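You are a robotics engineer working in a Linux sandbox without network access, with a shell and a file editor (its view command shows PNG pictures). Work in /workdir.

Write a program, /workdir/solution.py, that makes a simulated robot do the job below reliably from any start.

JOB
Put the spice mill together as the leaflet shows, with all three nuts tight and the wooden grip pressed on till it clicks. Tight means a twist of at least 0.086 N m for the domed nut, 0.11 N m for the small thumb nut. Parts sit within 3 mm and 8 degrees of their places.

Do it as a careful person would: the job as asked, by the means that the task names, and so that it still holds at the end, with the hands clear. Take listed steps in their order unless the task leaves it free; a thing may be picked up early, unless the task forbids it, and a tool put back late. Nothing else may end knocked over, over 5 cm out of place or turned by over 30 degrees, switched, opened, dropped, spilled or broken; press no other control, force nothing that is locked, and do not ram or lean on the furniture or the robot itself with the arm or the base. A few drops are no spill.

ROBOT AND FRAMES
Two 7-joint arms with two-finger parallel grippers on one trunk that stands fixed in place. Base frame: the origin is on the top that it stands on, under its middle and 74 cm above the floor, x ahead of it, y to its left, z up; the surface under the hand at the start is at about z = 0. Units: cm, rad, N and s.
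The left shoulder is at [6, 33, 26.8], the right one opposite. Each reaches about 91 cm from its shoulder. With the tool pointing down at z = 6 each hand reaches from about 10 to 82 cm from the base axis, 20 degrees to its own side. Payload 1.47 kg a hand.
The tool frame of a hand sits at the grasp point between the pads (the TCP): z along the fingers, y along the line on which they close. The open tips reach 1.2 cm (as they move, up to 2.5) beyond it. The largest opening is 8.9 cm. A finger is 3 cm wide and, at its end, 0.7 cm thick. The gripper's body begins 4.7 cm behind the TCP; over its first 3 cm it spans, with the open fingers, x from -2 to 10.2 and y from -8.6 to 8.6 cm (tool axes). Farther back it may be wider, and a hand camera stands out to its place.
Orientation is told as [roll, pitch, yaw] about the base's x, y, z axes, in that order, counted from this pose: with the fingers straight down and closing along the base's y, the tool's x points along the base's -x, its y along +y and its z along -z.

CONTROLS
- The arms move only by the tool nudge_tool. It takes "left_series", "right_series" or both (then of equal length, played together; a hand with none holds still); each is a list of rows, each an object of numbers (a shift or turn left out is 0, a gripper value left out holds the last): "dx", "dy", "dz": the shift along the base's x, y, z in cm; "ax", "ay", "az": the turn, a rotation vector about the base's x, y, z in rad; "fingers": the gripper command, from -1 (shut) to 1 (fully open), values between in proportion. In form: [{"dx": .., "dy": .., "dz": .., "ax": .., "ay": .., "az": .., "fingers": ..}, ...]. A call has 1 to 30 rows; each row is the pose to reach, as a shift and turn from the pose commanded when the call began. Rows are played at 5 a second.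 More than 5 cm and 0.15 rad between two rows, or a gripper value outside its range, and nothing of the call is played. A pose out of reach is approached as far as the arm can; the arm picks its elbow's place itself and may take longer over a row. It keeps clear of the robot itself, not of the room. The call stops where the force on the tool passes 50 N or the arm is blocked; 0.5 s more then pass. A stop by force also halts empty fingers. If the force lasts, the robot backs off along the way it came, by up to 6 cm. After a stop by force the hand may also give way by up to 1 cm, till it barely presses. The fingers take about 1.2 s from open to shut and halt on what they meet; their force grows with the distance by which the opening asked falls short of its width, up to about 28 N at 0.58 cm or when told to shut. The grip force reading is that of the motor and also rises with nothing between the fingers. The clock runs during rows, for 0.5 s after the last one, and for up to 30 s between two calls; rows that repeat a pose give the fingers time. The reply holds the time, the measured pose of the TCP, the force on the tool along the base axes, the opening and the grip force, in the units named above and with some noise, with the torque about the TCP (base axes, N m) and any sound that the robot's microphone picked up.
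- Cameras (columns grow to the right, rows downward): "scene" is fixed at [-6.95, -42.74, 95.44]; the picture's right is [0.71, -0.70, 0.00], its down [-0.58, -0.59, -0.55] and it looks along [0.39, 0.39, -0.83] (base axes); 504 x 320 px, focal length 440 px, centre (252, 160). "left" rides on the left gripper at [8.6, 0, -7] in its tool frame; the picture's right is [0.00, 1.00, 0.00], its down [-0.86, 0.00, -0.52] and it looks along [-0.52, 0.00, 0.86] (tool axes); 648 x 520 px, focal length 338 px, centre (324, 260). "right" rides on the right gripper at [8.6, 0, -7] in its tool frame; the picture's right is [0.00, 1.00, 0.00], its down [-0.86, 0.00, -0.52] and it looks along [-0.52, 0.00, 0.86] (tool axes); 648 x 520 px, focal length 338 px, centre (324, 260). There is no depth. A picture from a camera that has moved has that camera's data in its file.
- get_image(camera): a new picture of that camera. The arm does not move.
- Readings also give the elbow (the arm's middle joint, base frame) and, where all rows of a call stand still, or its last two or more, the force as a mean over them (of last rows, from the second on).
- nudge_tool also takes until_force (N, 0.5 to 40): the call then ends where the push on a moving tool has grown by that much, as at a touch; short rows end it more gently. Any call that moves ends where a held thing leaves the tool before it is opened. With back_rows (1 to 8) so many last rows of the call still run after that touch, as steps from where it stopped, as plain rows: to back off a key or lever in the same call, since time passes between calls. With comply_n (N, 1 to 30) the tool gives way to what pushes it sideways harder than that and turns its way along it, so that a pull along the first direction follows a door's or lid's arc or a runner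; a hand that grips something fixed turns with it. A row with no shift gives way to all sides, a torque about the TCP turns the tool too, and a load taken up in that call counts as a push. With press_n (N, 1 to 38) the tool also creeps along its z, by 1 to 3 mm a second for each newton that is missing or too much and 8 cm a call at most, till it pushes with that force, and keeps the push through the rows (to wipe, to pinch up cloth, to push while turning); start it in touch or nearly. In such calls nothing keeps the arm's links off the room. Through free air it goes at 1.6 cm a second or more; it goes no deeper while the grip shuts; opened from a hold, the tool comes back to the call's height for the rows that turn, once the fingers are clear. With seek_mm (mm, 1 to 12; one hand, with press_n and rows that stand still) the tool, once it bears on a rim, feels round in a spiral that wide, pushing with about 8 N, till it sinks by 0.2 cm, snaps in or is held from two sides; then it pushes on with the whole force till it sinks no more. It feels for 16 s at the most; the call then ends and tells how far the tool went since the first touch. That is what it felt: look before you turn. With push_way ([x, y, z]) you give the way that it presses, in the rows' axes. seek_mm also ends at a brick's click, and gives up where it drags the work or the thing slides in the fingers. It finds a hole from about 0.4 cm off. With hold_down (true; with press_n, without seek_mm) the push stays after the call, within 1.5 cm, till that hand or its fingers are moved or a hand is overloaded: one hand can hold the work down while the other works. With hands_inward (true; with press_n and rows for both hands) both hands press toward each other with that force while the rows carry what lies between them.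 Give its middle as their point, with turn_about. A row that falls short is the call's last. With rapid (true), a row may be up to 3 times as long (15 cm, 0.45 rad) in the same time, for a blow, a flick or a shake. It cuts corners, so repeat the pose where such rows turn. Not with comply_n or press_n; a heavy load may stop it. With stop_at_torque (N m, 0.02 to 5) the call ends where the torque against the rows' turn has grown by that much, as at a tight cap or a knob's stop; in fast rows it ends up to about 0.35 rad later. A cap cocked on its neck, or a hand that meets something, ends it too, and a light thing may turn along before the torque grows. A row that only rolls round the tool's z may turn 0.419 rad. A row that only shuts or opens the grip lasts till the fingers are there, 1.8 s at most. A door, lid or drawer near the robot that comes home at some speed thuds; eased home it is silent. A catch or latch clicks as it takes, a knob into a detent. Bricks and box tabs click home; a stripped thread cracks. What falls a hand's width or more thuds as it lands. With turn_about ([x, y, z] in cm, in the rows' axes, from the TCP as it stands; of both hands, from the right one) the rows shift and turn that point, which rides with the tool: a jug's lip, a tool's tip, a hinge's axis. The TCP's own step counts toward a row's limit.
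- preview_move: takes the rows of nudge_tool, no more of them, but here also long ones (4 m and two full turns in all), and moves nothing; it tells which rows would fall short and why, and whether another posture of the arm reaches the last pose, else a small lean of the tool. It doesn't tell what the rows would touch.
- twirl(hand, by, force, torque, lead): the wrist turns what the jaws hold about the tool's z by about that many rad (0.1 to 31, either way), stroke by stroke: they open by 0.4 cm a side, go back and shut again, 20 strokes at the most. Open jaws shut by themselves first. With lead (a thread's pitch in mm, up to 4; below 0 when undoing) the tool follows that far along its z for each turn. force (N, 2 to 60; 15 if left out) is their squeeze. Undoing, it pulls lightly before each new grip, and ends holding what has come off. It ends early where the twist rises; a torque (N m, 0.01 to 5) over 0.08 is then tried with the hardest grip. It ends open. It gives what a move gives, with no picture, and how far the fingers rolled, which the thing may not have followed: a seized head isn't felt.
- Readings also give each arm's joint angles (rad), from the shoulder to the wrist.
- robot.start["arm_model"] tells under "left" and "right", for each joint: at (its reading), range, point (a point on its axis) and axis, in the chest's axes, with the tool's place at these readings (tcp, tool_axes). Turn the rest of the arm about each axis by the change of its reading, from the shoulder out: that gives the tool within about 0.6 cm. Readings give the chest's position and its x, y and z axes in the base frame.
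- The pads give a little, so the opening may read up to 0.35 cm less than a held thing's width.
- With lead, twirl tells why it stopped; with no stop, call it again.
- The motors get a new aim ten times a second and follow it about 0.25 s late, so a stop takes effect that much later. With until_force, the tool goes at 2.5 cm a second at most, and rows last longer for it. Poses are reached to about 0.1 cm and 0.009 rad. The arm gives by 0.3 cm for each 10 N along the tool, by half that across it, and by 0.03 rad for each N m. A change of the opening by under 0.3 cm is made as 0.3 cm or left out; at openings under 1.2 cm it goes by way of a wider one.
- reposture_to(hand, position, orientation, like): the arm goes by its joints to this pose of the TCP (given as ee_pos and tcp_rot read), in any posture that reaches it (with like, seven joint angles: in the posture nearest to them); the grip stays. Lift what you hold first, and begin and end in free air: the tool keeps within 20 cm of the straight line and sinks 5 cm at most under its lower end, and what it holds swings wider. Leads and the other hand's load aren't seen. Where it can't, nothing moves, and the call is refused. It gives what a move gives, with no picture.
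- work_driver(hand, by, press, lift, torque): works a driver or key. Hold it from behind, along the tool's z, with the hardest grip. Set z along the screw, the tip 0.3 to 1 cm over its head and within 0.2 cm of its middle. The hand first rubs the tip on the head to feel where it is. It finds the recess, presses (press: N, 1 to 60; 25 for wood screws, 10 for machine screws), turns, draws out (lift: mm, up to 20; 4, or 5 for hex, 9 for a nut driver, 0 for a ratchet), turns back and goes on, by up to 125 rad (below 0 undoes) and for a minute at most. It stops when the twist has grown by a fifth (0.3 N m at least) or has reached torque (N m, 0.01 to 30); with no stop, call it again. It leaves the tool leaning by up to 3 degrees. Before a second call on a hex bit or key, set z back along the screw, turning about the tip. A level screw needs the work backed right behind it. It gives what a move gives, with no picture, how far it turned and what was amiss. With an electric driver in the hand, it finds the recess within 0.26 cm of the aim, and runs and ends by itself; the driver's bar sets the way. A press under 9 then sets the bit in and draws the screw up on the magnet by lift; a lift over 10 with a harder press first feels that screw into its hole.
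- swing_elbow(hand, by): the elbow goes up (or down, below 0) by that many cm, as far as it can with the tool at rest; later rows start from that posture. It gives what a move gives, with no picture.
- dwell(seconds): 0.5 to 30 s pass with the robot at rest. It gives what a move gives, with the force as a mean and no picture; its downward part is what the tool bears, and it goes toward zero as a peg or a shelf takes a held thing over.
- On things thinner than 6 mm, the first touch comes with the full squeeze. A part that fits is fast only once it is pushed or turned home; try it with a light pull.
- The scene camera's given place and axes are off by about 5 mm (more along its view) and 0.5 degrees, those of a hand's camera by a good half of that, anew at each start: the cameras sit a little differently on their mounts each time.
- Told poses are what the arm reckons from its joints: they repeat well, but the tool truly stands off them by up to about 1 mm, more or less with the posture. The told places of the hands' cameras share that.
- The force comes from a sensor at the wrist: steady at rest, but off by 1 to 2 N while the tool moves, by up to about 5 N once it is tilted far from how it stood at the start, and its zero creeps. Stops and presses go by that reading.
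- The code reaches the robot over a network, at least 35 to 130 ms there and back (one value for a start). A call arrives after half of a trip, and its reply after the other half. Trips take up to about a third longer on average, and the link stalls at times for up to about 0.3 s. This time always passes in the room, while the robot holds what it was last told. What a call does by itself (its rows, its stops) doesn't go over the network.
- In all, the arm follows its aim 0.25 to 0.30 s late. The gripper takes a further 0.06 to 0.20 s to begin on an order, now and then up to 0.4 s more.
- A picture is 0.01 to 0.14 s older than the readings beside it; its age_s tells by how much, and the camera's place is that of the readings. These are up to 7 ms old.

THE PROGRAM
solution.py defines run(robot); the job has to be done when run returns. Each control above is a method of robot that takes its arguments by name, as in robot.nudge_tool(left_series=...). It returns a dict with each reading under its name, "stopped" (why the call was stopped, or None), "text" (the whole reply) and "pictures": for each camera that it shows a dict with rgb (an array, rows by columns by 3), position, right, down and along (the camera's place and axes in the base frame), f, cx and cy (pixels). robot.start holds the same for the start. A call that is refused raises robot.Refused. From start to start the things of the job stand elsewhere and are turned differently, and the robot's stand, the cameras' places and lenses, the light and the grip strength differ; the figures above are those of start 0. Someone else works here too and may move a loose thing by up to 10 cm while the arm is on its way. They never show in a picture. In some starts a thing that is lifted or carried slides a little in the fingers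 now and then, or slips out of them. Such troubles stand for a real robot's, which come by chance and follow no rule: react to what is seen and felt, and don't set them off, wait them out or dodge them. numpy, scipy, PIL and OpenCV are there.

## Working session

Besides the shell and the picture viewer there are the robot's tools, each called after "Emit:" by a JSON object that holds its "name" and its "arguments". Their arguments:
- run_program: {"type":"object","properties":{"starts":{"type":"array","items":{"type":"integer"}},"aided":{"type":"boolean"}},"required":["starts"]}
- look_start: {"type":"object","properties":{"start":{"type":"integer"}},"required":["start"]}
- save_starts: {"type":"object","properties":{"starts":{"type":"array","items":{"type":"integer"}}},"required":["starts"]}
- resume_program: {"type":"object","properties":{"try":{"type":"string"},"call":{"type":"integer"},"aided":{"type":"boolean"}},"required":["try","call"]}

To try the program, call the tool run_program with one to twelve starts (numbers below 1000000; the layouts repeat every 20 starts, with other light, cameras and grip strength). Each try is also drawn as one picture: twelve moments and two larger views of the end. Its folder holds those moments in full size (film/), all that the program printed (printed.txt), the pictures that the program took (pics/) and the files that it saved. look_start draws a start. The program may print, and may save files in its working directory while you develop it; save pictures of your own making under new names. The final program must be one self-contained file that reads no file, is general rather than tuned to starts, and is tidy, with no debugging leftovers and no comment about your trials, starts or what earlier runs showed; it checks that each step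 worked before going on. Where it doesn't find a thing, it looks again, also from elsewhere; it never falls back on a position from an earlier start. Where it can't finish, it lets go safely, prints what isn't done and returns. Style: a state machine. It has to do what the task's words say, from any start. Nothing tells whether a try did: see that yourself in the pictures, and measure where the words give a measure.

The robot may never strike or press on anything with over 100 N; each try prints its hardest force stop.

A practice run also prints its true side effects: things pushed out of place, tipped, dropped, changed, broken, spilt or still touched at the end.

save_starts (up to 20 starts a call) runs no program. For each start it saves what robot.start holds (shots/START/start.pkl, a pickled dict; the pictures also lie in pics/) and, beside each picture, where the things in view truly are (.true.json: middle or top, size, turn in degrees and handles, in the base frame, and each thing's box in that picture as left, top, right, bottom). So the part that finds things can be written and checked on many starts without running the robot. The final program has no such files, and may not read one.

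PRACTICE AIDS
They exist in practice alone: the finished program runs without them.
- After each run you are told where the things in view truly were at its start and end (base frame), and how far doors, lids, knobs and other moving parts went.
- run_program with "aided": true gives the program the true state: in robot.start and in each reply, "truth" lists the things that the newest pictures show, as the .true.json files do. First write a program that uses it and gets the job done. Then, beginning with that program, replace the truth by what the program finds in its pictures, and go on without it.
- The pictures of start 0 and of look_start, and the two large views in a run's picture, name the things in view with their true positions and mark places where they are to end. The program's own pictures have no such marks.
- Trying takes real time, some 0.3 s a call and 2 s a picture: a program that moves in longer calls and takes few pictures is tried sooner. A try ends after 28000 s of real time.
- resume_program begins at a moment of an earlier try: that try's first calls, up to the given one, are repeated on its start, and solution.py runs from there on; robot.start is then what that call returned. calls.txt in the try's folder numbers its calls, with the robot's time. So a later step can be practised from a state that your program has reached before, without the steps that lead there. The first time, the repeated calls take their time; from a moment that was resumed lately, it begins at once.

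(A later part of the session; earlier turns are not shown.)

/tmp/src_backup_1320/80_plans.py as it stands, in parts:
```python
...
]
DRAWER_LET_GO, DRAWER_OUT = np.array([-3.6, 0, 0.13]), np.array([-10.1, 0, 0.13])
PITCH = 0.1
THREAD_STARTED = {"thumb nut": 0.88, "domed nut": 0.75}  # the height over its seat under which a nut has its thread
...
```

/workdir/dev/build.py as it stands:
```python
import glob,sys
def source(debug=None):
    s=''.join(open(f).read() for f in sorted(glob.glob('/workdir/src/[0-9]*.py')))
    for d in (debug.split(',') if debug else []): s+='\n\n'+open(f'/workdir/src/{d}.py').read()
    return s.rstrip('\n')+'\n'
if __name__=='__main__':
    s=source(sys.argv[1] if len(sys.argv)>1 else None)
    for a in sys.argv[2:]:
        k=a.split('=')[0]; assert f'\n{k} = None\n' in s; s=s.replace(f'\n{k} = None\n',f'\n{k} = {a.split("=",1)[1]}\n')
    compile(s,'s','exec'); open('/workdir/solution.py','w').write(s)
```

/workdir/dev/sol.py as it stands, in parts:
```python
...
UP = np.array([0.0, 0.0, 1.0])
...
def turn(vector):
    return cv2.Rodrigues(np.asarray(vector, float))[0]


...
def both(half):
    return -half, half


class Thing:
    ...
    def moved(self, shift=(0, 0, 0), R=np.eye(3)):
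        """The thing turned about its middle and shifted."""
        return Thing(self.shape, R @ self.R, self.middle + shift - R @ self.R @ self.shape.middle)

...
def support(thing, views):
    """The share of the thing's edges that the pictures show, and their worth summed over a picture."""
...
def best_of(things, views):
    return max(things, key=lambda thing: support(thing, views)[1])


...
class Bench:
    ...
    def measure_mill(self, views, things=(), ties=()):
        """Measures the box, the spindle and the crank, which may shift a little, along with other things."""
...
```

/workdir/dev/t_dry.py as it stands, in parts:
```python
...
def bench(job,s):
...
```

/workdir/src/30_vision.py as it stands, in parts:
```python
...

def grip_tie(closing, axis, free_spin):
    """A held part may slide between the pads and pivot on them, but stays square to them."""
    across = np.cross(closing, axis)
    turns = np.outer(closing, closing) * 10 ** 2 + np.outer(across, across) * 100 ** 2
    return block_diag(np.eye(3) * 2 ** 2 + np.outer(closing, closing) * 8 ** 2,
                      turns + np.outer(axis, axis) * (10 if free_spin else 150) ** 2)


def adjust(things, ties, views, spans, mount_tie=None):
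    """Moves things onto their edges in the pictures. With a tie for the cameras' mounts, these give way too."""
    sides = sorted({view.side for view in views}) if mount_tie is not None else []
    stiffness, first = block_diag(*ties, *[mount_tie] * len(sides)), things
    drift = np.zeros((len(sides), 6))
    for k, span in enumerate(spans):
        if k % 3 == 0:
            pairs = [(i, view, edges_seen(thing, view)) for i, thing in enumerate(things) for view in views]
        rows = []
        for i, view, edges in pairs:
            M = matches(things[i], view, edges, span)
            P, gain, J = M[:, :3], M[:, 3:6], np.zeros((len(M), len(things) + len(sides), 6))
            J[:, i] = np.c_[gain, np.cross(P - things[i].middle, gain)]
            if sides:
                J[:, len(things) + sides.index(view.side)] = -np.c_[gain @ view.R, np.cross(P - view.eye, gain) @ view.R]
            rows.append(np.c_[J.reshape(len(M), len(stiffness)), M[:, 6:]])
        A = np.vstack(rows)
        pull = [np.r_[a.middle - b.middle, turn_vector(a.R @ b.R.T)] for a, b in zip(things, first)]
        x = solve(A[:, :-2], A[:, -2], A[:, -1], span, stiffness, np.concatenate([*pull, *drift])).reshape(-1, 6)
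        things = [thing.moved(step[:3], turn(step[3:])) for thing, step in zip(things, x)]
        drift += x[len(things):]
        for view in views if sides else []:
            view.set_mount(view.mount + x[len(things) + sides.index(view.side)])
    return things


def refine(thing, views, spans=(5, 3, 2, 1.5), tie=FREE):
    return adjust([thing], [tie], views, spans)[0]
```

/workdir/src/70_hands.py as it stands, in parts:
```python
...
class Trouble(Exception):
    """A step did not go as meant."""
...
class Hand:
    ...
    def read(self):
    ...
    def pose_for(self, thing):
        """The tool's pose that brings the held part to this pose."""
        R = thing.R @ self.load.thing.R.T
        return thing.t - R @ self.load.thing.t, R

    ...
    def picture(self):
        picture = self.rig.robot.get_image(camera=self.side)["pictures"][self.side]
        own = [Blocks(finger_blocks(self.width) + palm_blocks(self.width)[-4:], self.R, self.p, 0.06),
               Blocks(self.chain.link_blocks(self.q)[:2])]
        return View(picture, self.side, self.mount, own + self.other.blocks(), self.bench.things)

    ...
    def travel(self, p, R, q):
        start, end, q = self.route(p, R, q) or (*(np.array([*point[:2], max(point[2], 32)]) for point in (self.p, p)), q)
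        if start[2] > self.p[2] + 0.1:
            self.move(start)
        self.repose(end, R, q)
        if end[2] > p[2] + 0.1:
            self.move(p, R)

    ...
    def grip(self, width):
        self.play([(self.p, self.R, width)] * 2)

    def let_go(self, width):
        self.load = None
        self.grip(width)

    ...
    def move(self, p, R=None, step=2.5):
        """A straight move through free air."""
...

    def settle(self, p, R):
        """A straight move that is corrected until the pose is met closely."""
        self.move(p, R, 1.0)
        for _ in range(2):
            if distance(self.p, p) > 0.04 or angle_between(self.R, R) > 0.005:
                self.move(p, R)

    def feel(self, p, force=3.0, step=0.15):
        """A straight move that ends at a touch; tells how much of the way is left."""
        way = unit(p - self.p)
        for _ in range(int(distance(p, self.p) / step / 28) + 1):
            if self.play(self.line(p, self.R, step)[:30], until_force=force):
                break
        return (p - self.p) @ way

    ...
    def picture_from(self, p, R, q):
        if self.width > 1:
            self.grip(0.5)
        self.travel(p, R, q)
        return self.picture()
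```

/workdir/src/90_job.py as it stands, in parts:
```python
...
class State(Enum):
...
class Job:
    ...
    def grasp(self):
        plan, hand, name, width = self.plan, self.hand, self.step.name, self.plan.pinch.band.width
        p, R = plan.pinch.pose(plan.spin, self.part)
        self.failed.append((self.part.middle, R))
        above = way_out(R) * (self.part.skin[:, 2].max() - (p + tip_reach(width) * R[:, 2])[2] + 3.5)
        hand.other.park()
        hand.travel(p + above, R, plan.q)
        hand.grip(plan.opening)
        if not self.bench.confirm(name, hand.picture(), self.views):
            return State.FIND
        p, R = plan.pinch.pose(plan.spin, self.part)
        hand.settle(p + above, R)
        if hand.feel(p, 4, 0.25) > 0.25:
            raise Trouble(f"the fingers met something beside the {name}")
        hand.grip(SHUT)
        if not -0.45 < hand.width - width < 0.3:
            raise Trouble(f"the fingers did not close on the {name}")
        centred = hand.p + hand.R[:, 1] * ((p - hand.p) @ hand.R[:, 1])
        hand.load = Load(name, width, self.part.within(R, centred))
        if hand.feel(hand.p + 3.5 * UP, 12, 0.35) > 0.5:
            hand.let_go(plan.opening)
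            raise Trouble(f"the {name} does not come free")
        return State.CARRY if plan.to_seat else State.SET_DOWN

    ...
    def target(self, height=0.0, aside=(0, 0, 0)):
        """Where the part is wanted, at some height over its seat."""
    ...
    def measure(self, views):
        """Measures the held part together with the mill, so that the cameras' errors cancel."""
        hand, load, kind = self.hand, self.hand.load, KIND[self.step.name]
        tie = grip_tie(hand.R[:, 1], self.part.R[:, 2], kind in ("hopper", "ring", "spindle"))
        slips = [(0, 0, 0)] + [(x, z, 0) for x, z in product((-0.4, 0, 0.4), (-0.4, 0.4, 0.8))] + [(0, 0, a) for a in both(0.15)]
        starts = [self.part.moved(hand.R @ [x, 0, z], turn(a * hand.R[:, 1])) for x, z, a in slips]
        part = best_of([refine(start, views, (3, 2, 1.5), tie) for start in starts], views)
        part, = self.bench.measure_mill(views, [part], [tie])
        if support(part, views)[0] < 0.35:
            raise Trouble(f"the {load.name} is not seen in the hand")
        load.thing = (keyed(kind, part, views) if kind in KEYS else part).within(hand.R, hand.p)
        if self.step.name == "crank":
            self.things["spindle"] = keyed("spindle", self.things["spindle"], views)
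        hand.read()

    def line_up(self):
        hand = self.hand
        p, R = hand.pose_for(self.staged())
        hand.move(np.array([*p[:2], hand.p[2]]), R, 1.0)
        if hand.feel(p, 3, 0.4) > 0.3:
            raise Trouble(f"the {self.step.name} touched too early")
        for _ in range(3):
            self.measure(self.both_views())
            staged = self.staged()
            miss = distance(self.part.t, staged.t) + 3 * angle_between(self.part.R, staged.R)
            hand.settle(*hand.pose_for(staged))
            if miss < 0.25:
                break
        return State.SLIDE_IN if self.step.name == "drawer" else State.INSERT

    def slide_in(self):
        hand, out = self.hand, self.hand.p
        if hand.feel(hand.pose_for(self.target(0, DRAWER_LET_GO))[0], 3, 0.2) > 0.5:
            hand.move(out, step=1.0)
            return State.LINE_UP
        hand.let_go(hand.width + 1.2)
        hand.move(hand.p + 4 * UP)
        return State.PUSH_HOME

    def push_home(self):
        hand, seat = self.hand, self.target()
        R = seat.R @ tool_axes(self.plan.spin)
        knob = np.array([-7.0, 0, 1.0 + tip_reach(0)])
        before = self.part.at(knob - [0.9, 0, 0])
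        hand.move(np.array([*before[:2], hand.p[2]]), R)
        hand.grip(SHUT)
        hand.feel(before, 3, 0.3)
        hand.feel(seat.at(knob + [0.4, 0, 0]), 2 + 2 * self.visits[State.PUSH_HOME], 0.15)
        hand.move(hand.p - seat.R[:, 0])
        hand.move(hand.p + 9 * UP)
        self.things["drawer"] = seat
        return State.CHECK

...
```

```bash
cd /workdir && export OMP_NUM_THREADS=1 OPENBLAS_NUM_THREADS=1; python - <<'EOF'
p='src/30_vision.py'; s=open(p).read()
a=s.index('def grip_tie'); b=s.index('def adjust')
s=s[:a]+'''def grip_tie(closing, axis, free_spin, free_pivot):
    """A held part may slide between the pads, and perhaps spin or pivot on them, but stays square to them."""
    frame = np.array([closing, np.cross(closing, axis), axis])
    shifts, turns = [40, 2, 2], [10 if free_pivot else 1500, 1500, 10 if free_spin else 1500]
    return block_diag(*(frame.T @ np.diag(tie) ** 2 @ frame for tie in (shifts, turns)))


'''+s[b:]
open(p,'w').write(s)

p='src/70_hands.py'; s=open(p).read()
a=s.index('    def settle('); b=s.index('    def feel(')
s=s[:a]+s[b:]
s=s.replace('''        if self.width > 1:
            self.grip(0.5)
        self.travel(p, R, q)
        return self.picture()''','''        self.travel(p, R, q)
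        if abs(self.width - 0.5) > 0.3:
            self.grip(0.5)
        return self.picture()''')
open(p,'w').write(s)

p='src/80_plans.py'; s=open(p).read()
s=s.replace('''DRAWER_LET_GO, DRAWER_OUT = np.array([-3.6, 0, 0.13]), np.array([-10.1, 0, 0.13])
''','''# Where the drawer is, from its seat: before the box, with its end on the plinth, just inside, and when it is let go.
DRAWER_OUT, DRAWER_ON_PLINTH, DRAWER_ENTERED, DRAWER_LET_GO = np.array([(-10.4, 0, 0.5), (-9.62, 0, 0.03), (-8.2, 0, 0.05), (-3.6, 0, 0.1)])
''')
open(p,'w').write(s)

p='src/90_job.py'; s=open(p).read()
s=s.replace("hand.settle(p + above, R)","hand.move(p + above, R, 1.0)")
s=s.replace("hand.settle(*hand.pose_for(staged))","hand.move(*hand.pose_for(staged), 1.0)")
a=s.index('        tie = grip_tie(hand.R'); b=s.index('        if support(part, views)[0] < 0.35:\n            raise Trouble(f"the {load.name} is not seen')
s=s[:a]+'''        firm, loose = (grip_tie(hand.R[:, 1], self.part.R[:, 2], kind in ("hopper", "ring", "spindle"), free) for free in (False, True))
        slides = [(0, 0, 0), *product((-0.4, 0, 0.4), [0], (-0.4, 0.4, 0.8))]
        slid = best_of([refine(self.part.moved(hand.R @ slide), views, (3, 2, 1.5), firm) for slide in slides], views)
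        pivots = [turn(angle * hand.R[:, 1]) for angle in (0, *both(0.15), *both(0.3))]
        pivoted = best_of([refine(slid.moved(R=R), views, (4, 3, 2, 1.5), loose) for R in pivots], views)
        part, tie = (pivoted, loose) if support(pivoted, views)[0] > support(slid, views)[0] + 0.04 else (slid, firm)
        part, = self.bench.measure_mill(views, [part], [tie])
'''+s[b:]
a=s.index('    def slide_in(self):'); b=s.index('    def push_home(self):')
s=s[:a]+'''    def slide_in(self):
        hand, out = self.hand, self.hand.p
        aside = [(0, 0, 0), (0, 0, -0.15), (0, 0.17, -0.05), (0, -0.17, -0.05), (0, 0, 0.12)][(self.visits[State.SLIDE_IN] - 1) % 5]
        plinth, entered, inside = (hand.pose_for(self.target(0, place + aside))[0]
                                   for place in (DRAWER_ON_PLINTH, DRAWER_ENTERED, DRAWER_LET_GO))
        hand.feel(np.array([*plinth[:2], out[2]]), 3, 0.15)
        hand.feel(plinth, 3, 0.1)
        if hand.feel(entered, 3.5, 0.15) > 0.5 or hand.feel(inside, 7, 0.2) > 1.8:
            hand.move(np.array([*out[:2], hand.p[2]]), step=1.0)
            hand.move(out, step=1.0)
            return State.LINE_UP
        hand.let_go(hand.width + 1.2)
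        hand.move(hand.p + 4 * UP)
        return State.PUSH_HOME

'''+s[b:]
open(p,'w').write(s)
EOF
time bash dev/dry_all.sh 0 1 2 3 4 5 7 9
```

```text
--- 0
The spice mill is put together.
drawe:r 0.3 l0.2; spind:l 0.0 l0.0; cone:l 1.9 l-0.6 d0.6; ring:l 0.7 l-0.6; hoppe:l 1.0 l0.0; left :l 1.8 l0.0; right:r 2.8 l0.0; cover:r 0.4 l-0.2; colla:l 0.1 l0.0; crank:r 0.1 l0.0; washe:l 1.0 l0.0 o0.7; domed:r>DOWN 1.0 l0.4; domed:l 0.6 l0.0; grip:l 2.6 l-0.6
399 128 {'FIND': 4, 'CHOOSE': 22, 'CARRY': 6, 'CHECK': 2}
--- 1
CHOOSE no way to grasp the cone ['choose:1712'] [(array([45.2, 27.2, 12.6]), array([ 0.08, -0.22,  0.11,  2.68, -0.27,  0.45, -2.37])), (array([ 20., -55.,  32.]), array([-1.  , -0.76,  0.  ,  2.41,  0.  ,  1.49, -0.01]))] ('left', array([45.2, 27.2, 12.6]), array([ 0.  , -0.28,  0.35]), array([ 0.08, -0.22,  0.11,  2.68, -0.27,  0.45, -2.37]))
--- 2
The spice mill is put together.
drawe:l 1.2 l-0.2; spind:l 0.0 l0.0; cone:l 1.7 l-0.6 d0.6; ring:l 0.9 l-0.6; hoppe:l 0.7 l0.0; left :l 1.3 l0.0; right:l 0.3 l0.0; cover:l 0.0 l0.0; colla:r 0.7 l0.4; crank:l 2.1 l0.0; washe:l 1.0 l0.0 o0.7; domed:l 0.1 l0.0; grip:r 0.8 l1.0
379 124 {'FIND': 3, 'CHOOSE': 33, 'CARRY': 5, 'CHECK': 2}
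--- 3
Not done: domed nut, grip.
drawe:l 1.2 l-0.2; spind:l 0.0 l0.0; cone:l 2.3 l0.6 d0.9; ring:l 0.9 l-0.6; hoppe:l 0.7 l0.0; left :r 1.0 l0.0; right:l>DOWN 0.4 l-0.4; right:l 0.7 l0.0; cover:l 0.0 l0.0; colla:r 0.8 l0.4; crank:r 0.3 l0.0; washe:l 1.0 l0.0 o0.7; domed:r>DOWN 2.9 l1.2; domed:r>DOWN 0.7 l1.6; domed:r>DOWN 0.5 l-1.6; domed:r>DOWN 0.3 l-1.6; domed:r>DOWN 0.5 l-1.6; domed:r>DOWN 0.6 l1.2; domed:r>DOWN 0.8 l-1.4; domed:r>DOWN 0.5 l-1.6; domed:r>DOWN 0.3 l-1.6; domed:r>DOWN 1.3 l-2.0; domed:l>DOWN 0.7 l1.2; domed:r>DOWN 1.0 l-2.0; domed:l>DOWN 0.8 l-1.6; domed:r>DOWN 0.3 l1.6
647 163 {'FIND': 10, 'CHOOSE': 58, 'GRASP': 2, 'CARRY': 6}
--- 4
The spice mill is put together.
drawe:r 0.3 l0.0; spind:l 0.0 l0.0; cone:l 1.8 l-0.6 d0.6; ring:l 0.8 l-0.6; hoppe:l 1.0 l0.0; left :l 1.3 l0.0; right:r 2.9 l0.0; cover:l 0.0 l0.0; colla:l 0.1 l0.0; crank:r 1.2 l0.0 o0.7; washe:l 1.0 l0.0 o0.7; domed:r>DOWN 0.6 l0.0; domed:l 0.9 l0.0; grip:r 0.3 l-1.0
399 126 {'FIND': 4, 'CHOOSE': 31, 'CARRY': 6, 'CHECK': 2}
--- 5
The spice mill is put together.
drawe:r 0.3 l0.2; spind:l 0.0 l0.0; cone:l 1.8 l-0.4 d1.1; ring:l 1.0 l-0.6; hoppe:l 1.1 l0.0; left :l>DOWN 0.9 l-0.4; left :r 0.0 l0.0; right:l>DOWN 1.2 l-1.6; right:r>DOWN 0.3 l-1.6; right:l>DOWN 4.9 l-0.6; right:l 0.2 l0.0; cover:r 0.2 l-0.2; colla:l 0.1 l0.0; crank:r 1.5 l0.0; washe:l 1.0 l0.0 o0.7; domed:l 0.0 l0.0; grip:r 1.4 l-1.0
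465 139 {'FIND': 7, 'CHOOSE': 39, 'CARRY': 4}
--- 7
The spice mill is put together.
drawe:r>DOWN 0.0 l0.0; drawe:l 0.2 l-0.2; spind:l 0.0 l0.0; cone:l 1.9 l-0.6 d0.6; ring:l 0.9 l-0.6; hoppe:l 1.0 l0.0; left :l>DOWN 0.5 l-0.4; left :r 0.0 l0.0; right:r 2.7 l0.0; cover:l 0.2 l0.2; colla:r 0.6 l0.4; crank:l 0.7 l0.0; washe:l 1.0 l0.0 o0.7; domed:l 0.0 l0.0; grip:r 0.7 l1.0
420 129 {'FIND': 5, 'CHOOSE': 38, 'CARRY': 5, 'CHECK': 2}
--- 9
The spice mill is put together.
drawe:r 0.0 l0.0; spind:r 0.0 l0.0; cone:r 2.4 l-0.6 d0.6; ring:l 1.0 l-0.4; hoppe:l 0.3 l0.0; left :r 1.4 l0.0; right:l>DOWN 0.5 l-0.2; right:l 0.0 l0.0; cover:l 0.2 l0.2; colla:l 0.1 l0.0; crank:r 0.2 l0.0; washe:l 1.1 l-0.2 o0.7; domed:r>DOWN 0.5 l0.0; domed:l 0.5 l0.0; grip:r 1.2 l-1.0
414 130 {'FIND': 5, 'CHOOSE': 24, 'CARRY': 5}
real	3m8.202s
user	5m49.848s
sys	0m1.100s
```

```bash
cd /workdir && python dev/build.py debug
```

```text
(no output)
```

Emit:
{"name": "run_program", "arguments": {"starts": [0,2,4,7,9], "aided": true}}

```text
start 0: the program ran to its end; ended at 837 s after 421 calls; force stops 1, the hardest at 67 N; side effects: spice knob on the floor; picture: runs/024_start0/film.png
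truly, at the start (base frame, cm): spice mill box middle [38.5, 3.7, 4.8], turned -88.0 degrees; spice drawer middle [25.6, 20.5, 2.4], turned -90.0 degrees; mill spindle middle [41.5, 19.3, 7.4], turned -90.0 degrees; cone burr middle [43.4, 24.7, 1.8], turned 61.0 degrees; ring burr middle [43.9, 38.1, 1.6], turned 84.0 degrees; red hopper middle [28.0, 32.0, 3.3], turned 0.0 degrees; hopper cover middle [33.4, -34.5, 1.9], turned 5.0 degrees; spacer collar middle [27.6, -20.4, 1.3], turned 171.0 degrees; iron crank middle [45.0, -28.3, 2.0], turned -2.0 degrees; crank washer middle [22.5, -15.0, 2.0], turned -90.0 degrees; small thumb nut middle [22.5, -25.8, 1.8], turned -90.0 degrees; small thumb nut middle [26.2, -29.9, 1.8], turned 74.0 degrees; domed nut middle [47.4, -16.2, 1.6], turned -80.0 degrees; wooden crank grip middle [44.2, -35.5, 1.3], turned -98.0 degrees; spice mill leaflet middle [58.4, 9.3, 13.3], turned -91.0 degrees; burr board middle [32.5, 26.5, 1.9], turned -90.0 degrees
truly, at the end (base frame, cm): spice mill box middle [25.3, -19.7, 4.8], turned -148.0 degrees; spice drawer middle [22.4, -15.2, 2.8], turned -148.0 degrees; mill spindle middle [25.2, -19.6, 11.6], turned -46.0 degrees; ring burr middle [25.3, -19.7, 8.2], turned 34.0 degrees; red hopper middle [25.2, -19.5, 10.5], turned 32.0 degrees; hopper cover middle [23.2, -54.6, 1.8], turned -4.0 degrees; spacer collar middle [20.4, -38.8, 1.3], turned 160.0 degrees; iron crank middle [36.1, -49.7, 2.0], turned -10.0 degrees; small thumb nut middle [15.2, -43.2, 1.8], turned -62.0 degrees; small thumb nut middle [38.0, 9.0, 1.0], turned 60.0 degrees; domed nut middle [47.0, -18.2, 1.1], turned -26.0 degrees; wooden crank grip middle [18.9, -72.8, -72.7], turned 131.0 degrees;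 crank board middle [24.9, -42.0, 1.3], turned -102.0 degrees; burr board middle [32.5, 26.5, 1.9], turned -90.0 degrees
GRASP: refused: it found no way there; nothing moved
GRASP: the left arm did not get there: stopped (left hand): the force on the tool passed its limit at 67 N (the readings are from after the stop); the commanded pose is now the measured one
GRASP: refused: it found no way there; nothing moved
GRASP: refused: it found no way there; nothing moved
GRASP: refused: it found no way there; nothing moved
GRASP: refused: it found no way there; nothing moved
GRASP: refused: it found no way there; nothing moved
GRASP: the right arm fell short
FIND: the right hand was stopped: stopped in row 2 (right hand): the arm was blocked (hand on the robot's body); the commanded pose is now the measured one
CARRY: refused: it found no way there; nothing moved
CARRY: refused: it found no way there; nothing moved
Not done: left thumb nut, right thumb nut, cover, collar, crank, washer, domed nut, grip.

start 2: the program ran to its end; ended at 213 s after 93 calls; force stops 0; side effects: none; picture: runs/024_start2/film.png
truly, at the start (base frame, cm): spice mill box middle [35.0, 10.1, 4.8], turned -93.0 degrees; spice drawer middle [25.6, 30.5, 2.4], turned -90.0 degrees; mill spindle middle [41.5, 29.3, 7.4], turned -90.0 degrees; cone burr middle [35.6, 30.1, 1.8], turned 75.0 degrees; ring burr middle [41.3, 39.2, 1.8], turned -50.0 degrees; red hopper middle [28.0, 42.0, 3.3], turned 0.0 degrees; hopper cover middle [32.4, -13.2, 2.1], turned 88.0 degrees; spacer collar middle [46.9, -23.3, 1.0], turned 27.0 degrees; iron crank middle [39.5, -12.8, 2.3], turned -99.0 degrees; crank washer middle [22.5, -5.0, 2.0], turned -90.0 degrees; small thumb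 nut middle [24.8, -26.0, 1.0], turned -133.0 degrees; domed nut middle [34.9, -23.4, 1.9], turned 36.0 degrees; wooden crank grip middle [51.6, -14.7, 1.3], turned -178.0 degrees; spice mill leaflet middle [58.0, 21.0, 13.3], turned -90.0 degrees; crank board middle [32.5, -12.5, 1.3], turned -90.0 degrees; burr board middle [32.5, 36.5, 1.9], turned -90.0 degrees
truly, at the end (base frame, cm): spice mill box middle [35.1, 10.2, 4.8], turned -93.0 degrees; spice drawer middle [33.0, 10.3, 2.8], turned -94.0 degrees; mill spindle middle [41.5, 29.3, 7.4], turned -90.0 degrees; cone burr middle [35.6, 30.1, 1.8], turned 75.0 degrees; ring burr middle [41.3, 39.2, 1.8], turned -50.0 degrees; red hopper middle [28.0, 42.0, 3.3], turned 0.0 degrees; hopper cover middle [32.4, -13.2, 2.1], turned 88.0 degrees; spacer collar middle [46.9, -23.3, 1.0], turned 27.0 degrees; iron crank middle [39.5, -12.8, 2.3], turned -99.0 degrees; crank washer middle [22.5, -5.0, 2.0], turned -90.0 degrees; small thumb nut middle [16.7, -15.2, 1.0], turned -11.0 degrees; small thumb nut middle [24.8, -26.0, 1.0], turned -133.0 degrees; domed nut middle [34.9, -23.4, 1.9], turned 36.0 degrees; wooden crank grip middle [51.6, -14.7, 1.3], turned -178.0 degrees; burr board middle [32.5, 36.5, 1.9], turned -90.0 degrees
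Not done: drawer, spindle, cone, ring, hopper, left thumb nut, right thumb nut, cover, collar, crank, washer, domed nut, grip.

start 4: the program ran to its end; ended at 120 s after 59 calls; force stops 0; side effects: spice drawer is still touched; picture: runs/024_start4/film.png
truly, at the start (base frame, cm): spice mill box middle [36.1, 7.2, 4.8], turned -91.0 degrees; spice drawer middle [25.6, 25.5, 2.4], turned -90.0 degrees; mill spindle middle [41.5, 24.3, 7.4], turned -90.0 degrees; cone burr middle [38.2, 29.7, 1.8], turned -63.0 degrees; ring burr middle [42.9, 39.1, 1.8], turned -135.0 degrees; red hopper middle [28.0, 37.0, 3.3], turned 0.0 degrees; hopper cover middle [29.2, -20.6, 2.1], turned 96.0 degrees; spacer collar middle [36.9, -12.0, 1.3], turned 2.0 degrees; iron crank middle [45.3, -20.4, 2.0], turned 17.0 degrees; crank washer middle [22.5, -10.0, 2.0], turned -90.0 degrees; small thumb nut middle [20.2, -20.5, 1.8], turned -90.0 degrees; small thumb nut middle [26.0, -34.2, 1.0], turned 163.0 degrees; domed nut middle [47.8, -12.2, 1.5], turned 36.0 degrees; wooden crank grip middle [45.8, -29.6, 1.6], turned -89.0 degrees; spice mill leaflet middle [58.0, 16.0, 13.3], turned -90.0 degrees; crank board middle [32.5, -17.5, 1.3], turned -90.0 degrees
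truly, at the end (base frame, cm): spice mill box middle [36.1, 7.2, 4.8], turned -91.0 degrees; spice drawer middle [25.6, 25.5, 8.9], turned -90.0 degrees; mill spindle middle [41.5, 24.3, 7.4], turned -90.0 degrees; cone burr middle [38.2, 29.7, 1.8], turned -63.0 degrees; ring burr middle [42.9, 39.1, 1.8], turned -135.0 degrees; red hopper middle [28.0, 37.0, 3.3], turned 0.0 degrees; hopper cover middle [29.2, -20.6, 2.1], turned 96.0 degrees; iron crank middle [45.3, -20.4, 2.0], turned 17.0 degrees; crank washer middle [22.5, -10.0, 2.0], turned -90.0 degrees; small thumb nut middle [20.2, -20.5, 1.8], turned -90.0 degrees; small thumb nut middle [26.0, -34.2, 1.0], turned 163.0 degrees; domed nut middle [47.8, -12.2, 1.5], turned 36.0 degrees; wooden crank grip middle [45.8, -29.6, 1.6], turned -89.0 degrees; burr board middle [32.5, 31.5, 1.9], turned -90.0 degrees; spice mill leaflet middle [58.0, 16.0, 13.3], turned -90.0 degrees
GRASP: refused: it found no way there; nothing moved
CARRY: the right arm fell short
CARRY: the right arm fell short
CARRY: the right arm fell short
CARRY: the right arm fell short
CARRY: the right arm fell short
CARRY: the right arm fell short
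CARRY: the right arm fell short
CARRY: the right arm fell short
CARRY: the right arm fell short
CARRY: the right arm fell short
Not done: drawer, spindle, cone, ring, hopper, left thumb nut, right thumb nut, cover, collar, crank, washer, domed nut, grip.

start 7: the program ran to its end; ended at 369 s after 182 calls; force stops 0; side effects: none; picture: runs/024_start7/film.png
truly, at the start (base frame, cm): spice mill box middle [35.4, 2.7, 4.8], turned -90.0 degrees; spice drawer middle [33.3, 19.4, 2.4], turned 24.0 degrees; mill spindle middle [41.5, 19.3, 7.4], turned -90.0 degrees; cone burr middle [41.5, 26.5, 1.8], turned -90.0 degrees; ring burr middle [41.5, 33.5, 1.8], turned -90.0 degrees; red hopper middle [28.0, 32.0, 3.3], turned 0.0 degrees; hopper cover middle [33.0, -28.0, 2.1], turned -90.0 degrees; spacer collar middle [47.2, -31.9, 1.0], turned -77.0 degrees; iron crank middle [43.5, -15.7, 2.8], turned 41.0 degrees; crank washer middle [22.5, -15.0, 2.0], turned -90.0 degrees; small thumb nut middle [11.8, -23.1, 1.0], turned -141.0 degrees; small thumb nut middle [26.7, -38.7, 1.0], turned -79.0 degrees; domed nut middle [24.7, -20.7, 1.9], turned -55.0 degrees; wooden crank grip middle [42.5, -27.0, 2.1], turned 112.0 degrees; spice mill leaflet middle [58.0, 11.0, 13.3], turned -90.0 degrees; burr board middle [32.5, 26.5, 1.9], turned -90.0 degrees
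truly, at the end (base frame, cm): spice mill box middle [35.4, 2.7, 4.8], turned -90.0 degrees; spice drawer middle [17.1, 2.0, 1.6], turned -45.0 degrees; mill spindle middle [41.5, 19.3, 7.4], turned -90.0 degrees; cone burr middle [41.5, 26.5, 1.8], turned -90.0 degrees; ring burr middle [41.5, 33.5, 1.8], turned -90.0 degrees; red hopper middle [28.0, 32.0, 3.3], turned 0.0 degrees; hopper cover middle [33.0, -28.0, 2.1], turned -90.0 degrees; spacer collar middle [47.2, -31.9, 1.0], turned -77.0 degrees; iron crank middle [43.5, -15.7, 2.8], turned 41.0 degrees; crank washer middle [22.5, -15.0, 2.0], turned -90.0 degrees; small thumb nut middle [11.8, -23.1, 1.0], turned -141.0 degrees; small thumb nut middle [26.7, -38.7, 1.0], turned -79.0 degrees; domed nut middle [24.7, -20.7, 1.9], turned -55.0 degrees; wooden crank grip middle [42.5, -27.0, 2.1], turned 112.0 degrees; burr board middle [32.5, 26.5, 1.9], turned -90.0 degrees
LINE_UP: the drawer touched too early
LINE_UP: the drawer touched too early
LINE_UP: the drawer touched too early
LINE_UP: the drawer touched too early
LINE_UP: the drawer touched too early
LINE_UP: the drawer touched too early
LINE_UP: the drawer touched too early
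LINE_UP: the drawer touched too early
LINE_UP: the drawer touched too early
LINE_UP: the drawer is not seen in the hand
CARRY: the drawer is not seen in the hand
Not done: drawer, spindle, cone, ring, hopper, left thumb nut, right thumb nut, cover, collar, crank, washer, domed nut, grip.

start 9: the program ran to its end; ended at 1122 s after 532 calls; force stops 0; side effects: none; picture: runs/024_start9/film.png
truly, at the start (base frame, cm): spice mill box middle [36.6, -5.0, 4.8], turned -86.0 degrees; spice drawer middle [25.6, 15.5, 2.4], turned -90.0 degrees; mill spindle middle [41.5, 14.3, 7.4], turned -90.0 degrees; cone burr middle [38.0, 13.3, 1.8], turned -7.0 degrees; ring burr middle [45.0, 32.6, 1.7], turned 7.0 degrees; red hopper middle [35.5, 30.6, 3.3], turned -88.0 degrees; hopper cover middle [31.9, -27.9, 2.1], turned -4.0 degrees; spacer collar middle [37.0, -17.5, 1.3], turned -68.0 degrees; iron crank middle [44.2, -40.2, 1.8], turned -109.0 degrees; crank washer middle [22.5, -20.0, 2.0], turned -90.0 degrees; small thumb nut middle [16.6, -26.1, 1.0], turned 146.0 degrees; small thumb nut middle [22.5, -43.9, 1.0], turned -4.0 degrees; domed nut middle [43.4, -30.3, 1.9], turned -70.0 degrees; wooden crank grip middle [37.1, -40.8, 1.3], turned -39.0 degrees; spice mill leaflet middle [58.5, 5.0, 13.3], turned -90.0 degrees; crank board middle [32.5, -27.5, 1.3], turned -90.0 degrees
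truly, at the end (base frame, cm): spice mill box middle [36.6, -5.0, 4.8], turned -86.0 degrees; spice drawer middle [34.5, -5.1, 2.8], turned -86.0 degrees; mill spindle middle [36.5, -5.0, 11.5], turned -79.0 degrees; cone burr middle [36.5, -4.9, 8.2], turned 139.0 degrees; ring burr middle [36.6, -5.0, 8.2], turned 93.0 degrees; red hopper middle [36.5, -4.9, 10.5], turned -86.0 degrees; hopper cover middle [31.9, -27.9, 2.1], turned -4.0 degrees; spacer collar middle [37.0, -17.5, 1.3], turned -68.0 degrees; iron crank middle [44.2, -40.2, 1.8], turned -109.0 degrees; crank washer middle [22.5, -20.0, 2.0], turned -90.0 degrees; small thumb nut middle [16.6, -26.1, 1.0], turned 146.0 degrees; small thumb nut middle [22.2, -11.6, 1.0], turned -66.0 degrees; domed nut middle [43.4, -30.3, 1.9], turned -70.0 degrees; wooden crank grip middle [37.1, -40.8, 1.3], turned -39.0 degrees; crank board middle [32.5, -27.5, 1.3], turned -90.0 degrees
CARRY: the left thumb nut slipped out
SET_DOWN: the left thumb nut slipped out
SET_DOWN: the left thumb nut slipped out
GRASP: the left thumb nut does not come free
Not done: left thumb nut, right thumb nut, cover, collar, crank, washer, domed nut, grip.
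```

```bash
cd /workdir && cat > dev/lg.sh <<'EOF'
grep -v '^    [0-9]' /workdir/runs/$1/log.txt | awk '/^\[/{printf "%s",$0;next}{print}' | grep -v '^     [a-z]' | cut -c1-${2:-190}
EOF
bash dev/lg.sh 024_start2; bash dev/lg.sh 024_start4 | head -12
```

```text
[0 0s] SURVEY   => SQUARE_BOX cpu 29.4
[28 46s] SQUARE_BOX   => NEXT_PART cpu 0.0 box at [34.91 10.12  4.76] tilt 0 yaw -3 | err [-0.09  0.02 -0.04] tilt 0 yaw -3
[28 46s] NEXT_PART   => FIND cpu 0.0
[28 46s] FIND drawer  => CHOOSE cpu 1.4 drawer at [25.42 30.68  2.4 ] tilt 0 yaw -0 | err [-0.18  0.18 -0.  ] tilt 0 yaw 0
[33 82s] CHOOSE drawer  => GRASP cpu 2.2 left seat True cost 1.2 x -2.4 lean -0.20 aside 0.4 depth 0.6 open 7.3 drop 0.00
[33 82s] GRASP drawer  => CARRY cpu 0.1 drawer at [25.4  30.65  5.92] tilt 0 yaw -1 | err [-0.2   0.15  3.52] tilt 0 yaw 0
[40 102s] CARRY drawer  => LINE_UP cpu 0.8 drawer at [22.73 10.77 13.25] tilt 1 yaw -3 | err [ 0.03 -0.13  0.15] tilt 0 yaw -3
[47 112s] LINE_UP drawer  => SLIDE_IN cpu 0.3 drawer at [22.59 10.8   3.39] tilt 0 yaw -3 | err [ 0.09 -0.    0.19] tilt 1 yaw -4
[52 122s] SLIDE_IN drawer  => PUSH_HOME cpu 0.0 drawer at [29.28 10.42  2.94] tilt 0 yaw -3 | err [ 6.78 -0.38 -0.26] tilt 1 yaw -4
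[58 136s] PUSH_HOME drawer  => CHECK cpu 0.0 drawer at [32.91 10.18  2.81] tilt 0 yaw -3 | err [10.41 -0.62 -0.39] tilt 1 yaw -4
[65 154s] CHECK drawer  => PUSH_HOME cpu 0.3 drawer at [32.24 10.14  2.99] tilt 2 yaw -2 | err [-0.66 -0.16  0.19] tilt 0 yaw -3
[68 158s] PUSH_HOME drawer  => CHECK cpu 0.0 drawer at [32.88 10.16  2.81] tilt 0 yaw -3 | err [-0.02 -0.14  0.01] tilt 0 yaw -3
[75 174s] CHECK drawer  => PUSH_HOME cpu 0.1 drawer at [31.41 10.29  2.73] tilt 1 yaw -3 | err [-1.59 -0.01 -0.07] tilt 0 yaw -3
[76 174s] PUSH_HOME drawer  => CHECK cpu 0.0 drawer at [32.65 10.14  2.81] tilt 0 yaw -3 | err [-0.35 -0.16  0.01] tilt 0 yaw -3
[83 192s] CHECK drawer  => PUSH_HOME cpu 0.1 drawer at [31.44 10.14  2.78] tilt 1 yaw -3 | err [-1.56 -0.16 -0.02] tilt 0 yaw -3
[84 192s] PUSH_HOME drawer  => CHECK cpu 0.0 drawer at [32.68 10.16  2.81] tilt 0 yaw -3 | err [-0.32 -0.14  0.01] tilt 0 yaw -3
[91 210s] CHECK drawer  => PUSH_HOME cpu 0.1 drawer at [31.45 10.15  2.87] tilt 1 yaw -3 | err [-1.55 -0.15  0.07] tilt 0 yaw -4
[0 0s] SURVEY   => SQUARE_BOX cpu 28.6
[28 46s] SQUARE_BOX   => NEXT_PART cpu 0.0 box at [36.09  7.11  4.76] tilt 0 yaw -1 | err [-0.01 -0.09 -0.04] tilt 0 yaw -1
[28 46s] NEXT_PART   => FIND cpu 0.0
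[28 46s] FIND drawer  => CHOOSE cpu 1.3 drawer at [25.65 25.43  2.39] tilt 0 yaw -0 | err [ 0.05 -0.07 -0.01] tilt 0 yaw 0
[33 82s] CHOOSE drawer  => GRASP cpu 0.5 right seat True cost 0.3 x -2.4 lean 0.00 aside 0 depth 0.6 open 7.3 drop 0.00
[33 82s] GRASP drawer  => TROUBLE refused: it found no way there; nothing moved cpu 0.1 drawer at [25.65 25.43  2.39] tilt 0 yaw -0 | err [ 0.05 -0.07 -0.01] tilt 0 yaw 0
[35 85s] RECOVER drawer  => FIND cpu 0.0 drawer at [25.65 25.43  2.39] tilt 0 yaw -0 | err [ 0.05 -0.07 -0.01] tilt 0 yaw 0
[35 85s] FIND drawer  => CHOOSE cpu 1.4 drawer at [25.64 25.43  2.39] tilt 0 yaw -0 | err [ 0.04 -0.07 -0.01] tilt 0 yaw 0
[39 89s] CHOOSE drawer  => GRASP cpu 0.8 right seat True cost 0.3 x -2.4 lean 0.20 aside -0.4 depth 0.6 open 7.3 drop 0.00
[39 89s] GRASP drawer  => CARRY cpu 0.1 drawer at [25.66 25.39  5.87] tilt 0 yaw -0 | err [ 0.06 -0.11  3.47] tilt 0 yaw 0
[47 110s] CARRY drawer  => TROUBLE the right arm fell short cpu 0.0 drawer at [25.67 25.43  8.95] tilt 0 yaw -0 | err [ 0.07 -0.07  6.55] tilt 0 yaw 0
[48 111s] RECOVER drawer  => CARRY cpu 0.0 drawer at [25.67 25.43  8.95] tilt 0 yaw -0 | err [ 0.07 -0.07  6.55] tilt 0 yaw 0
```

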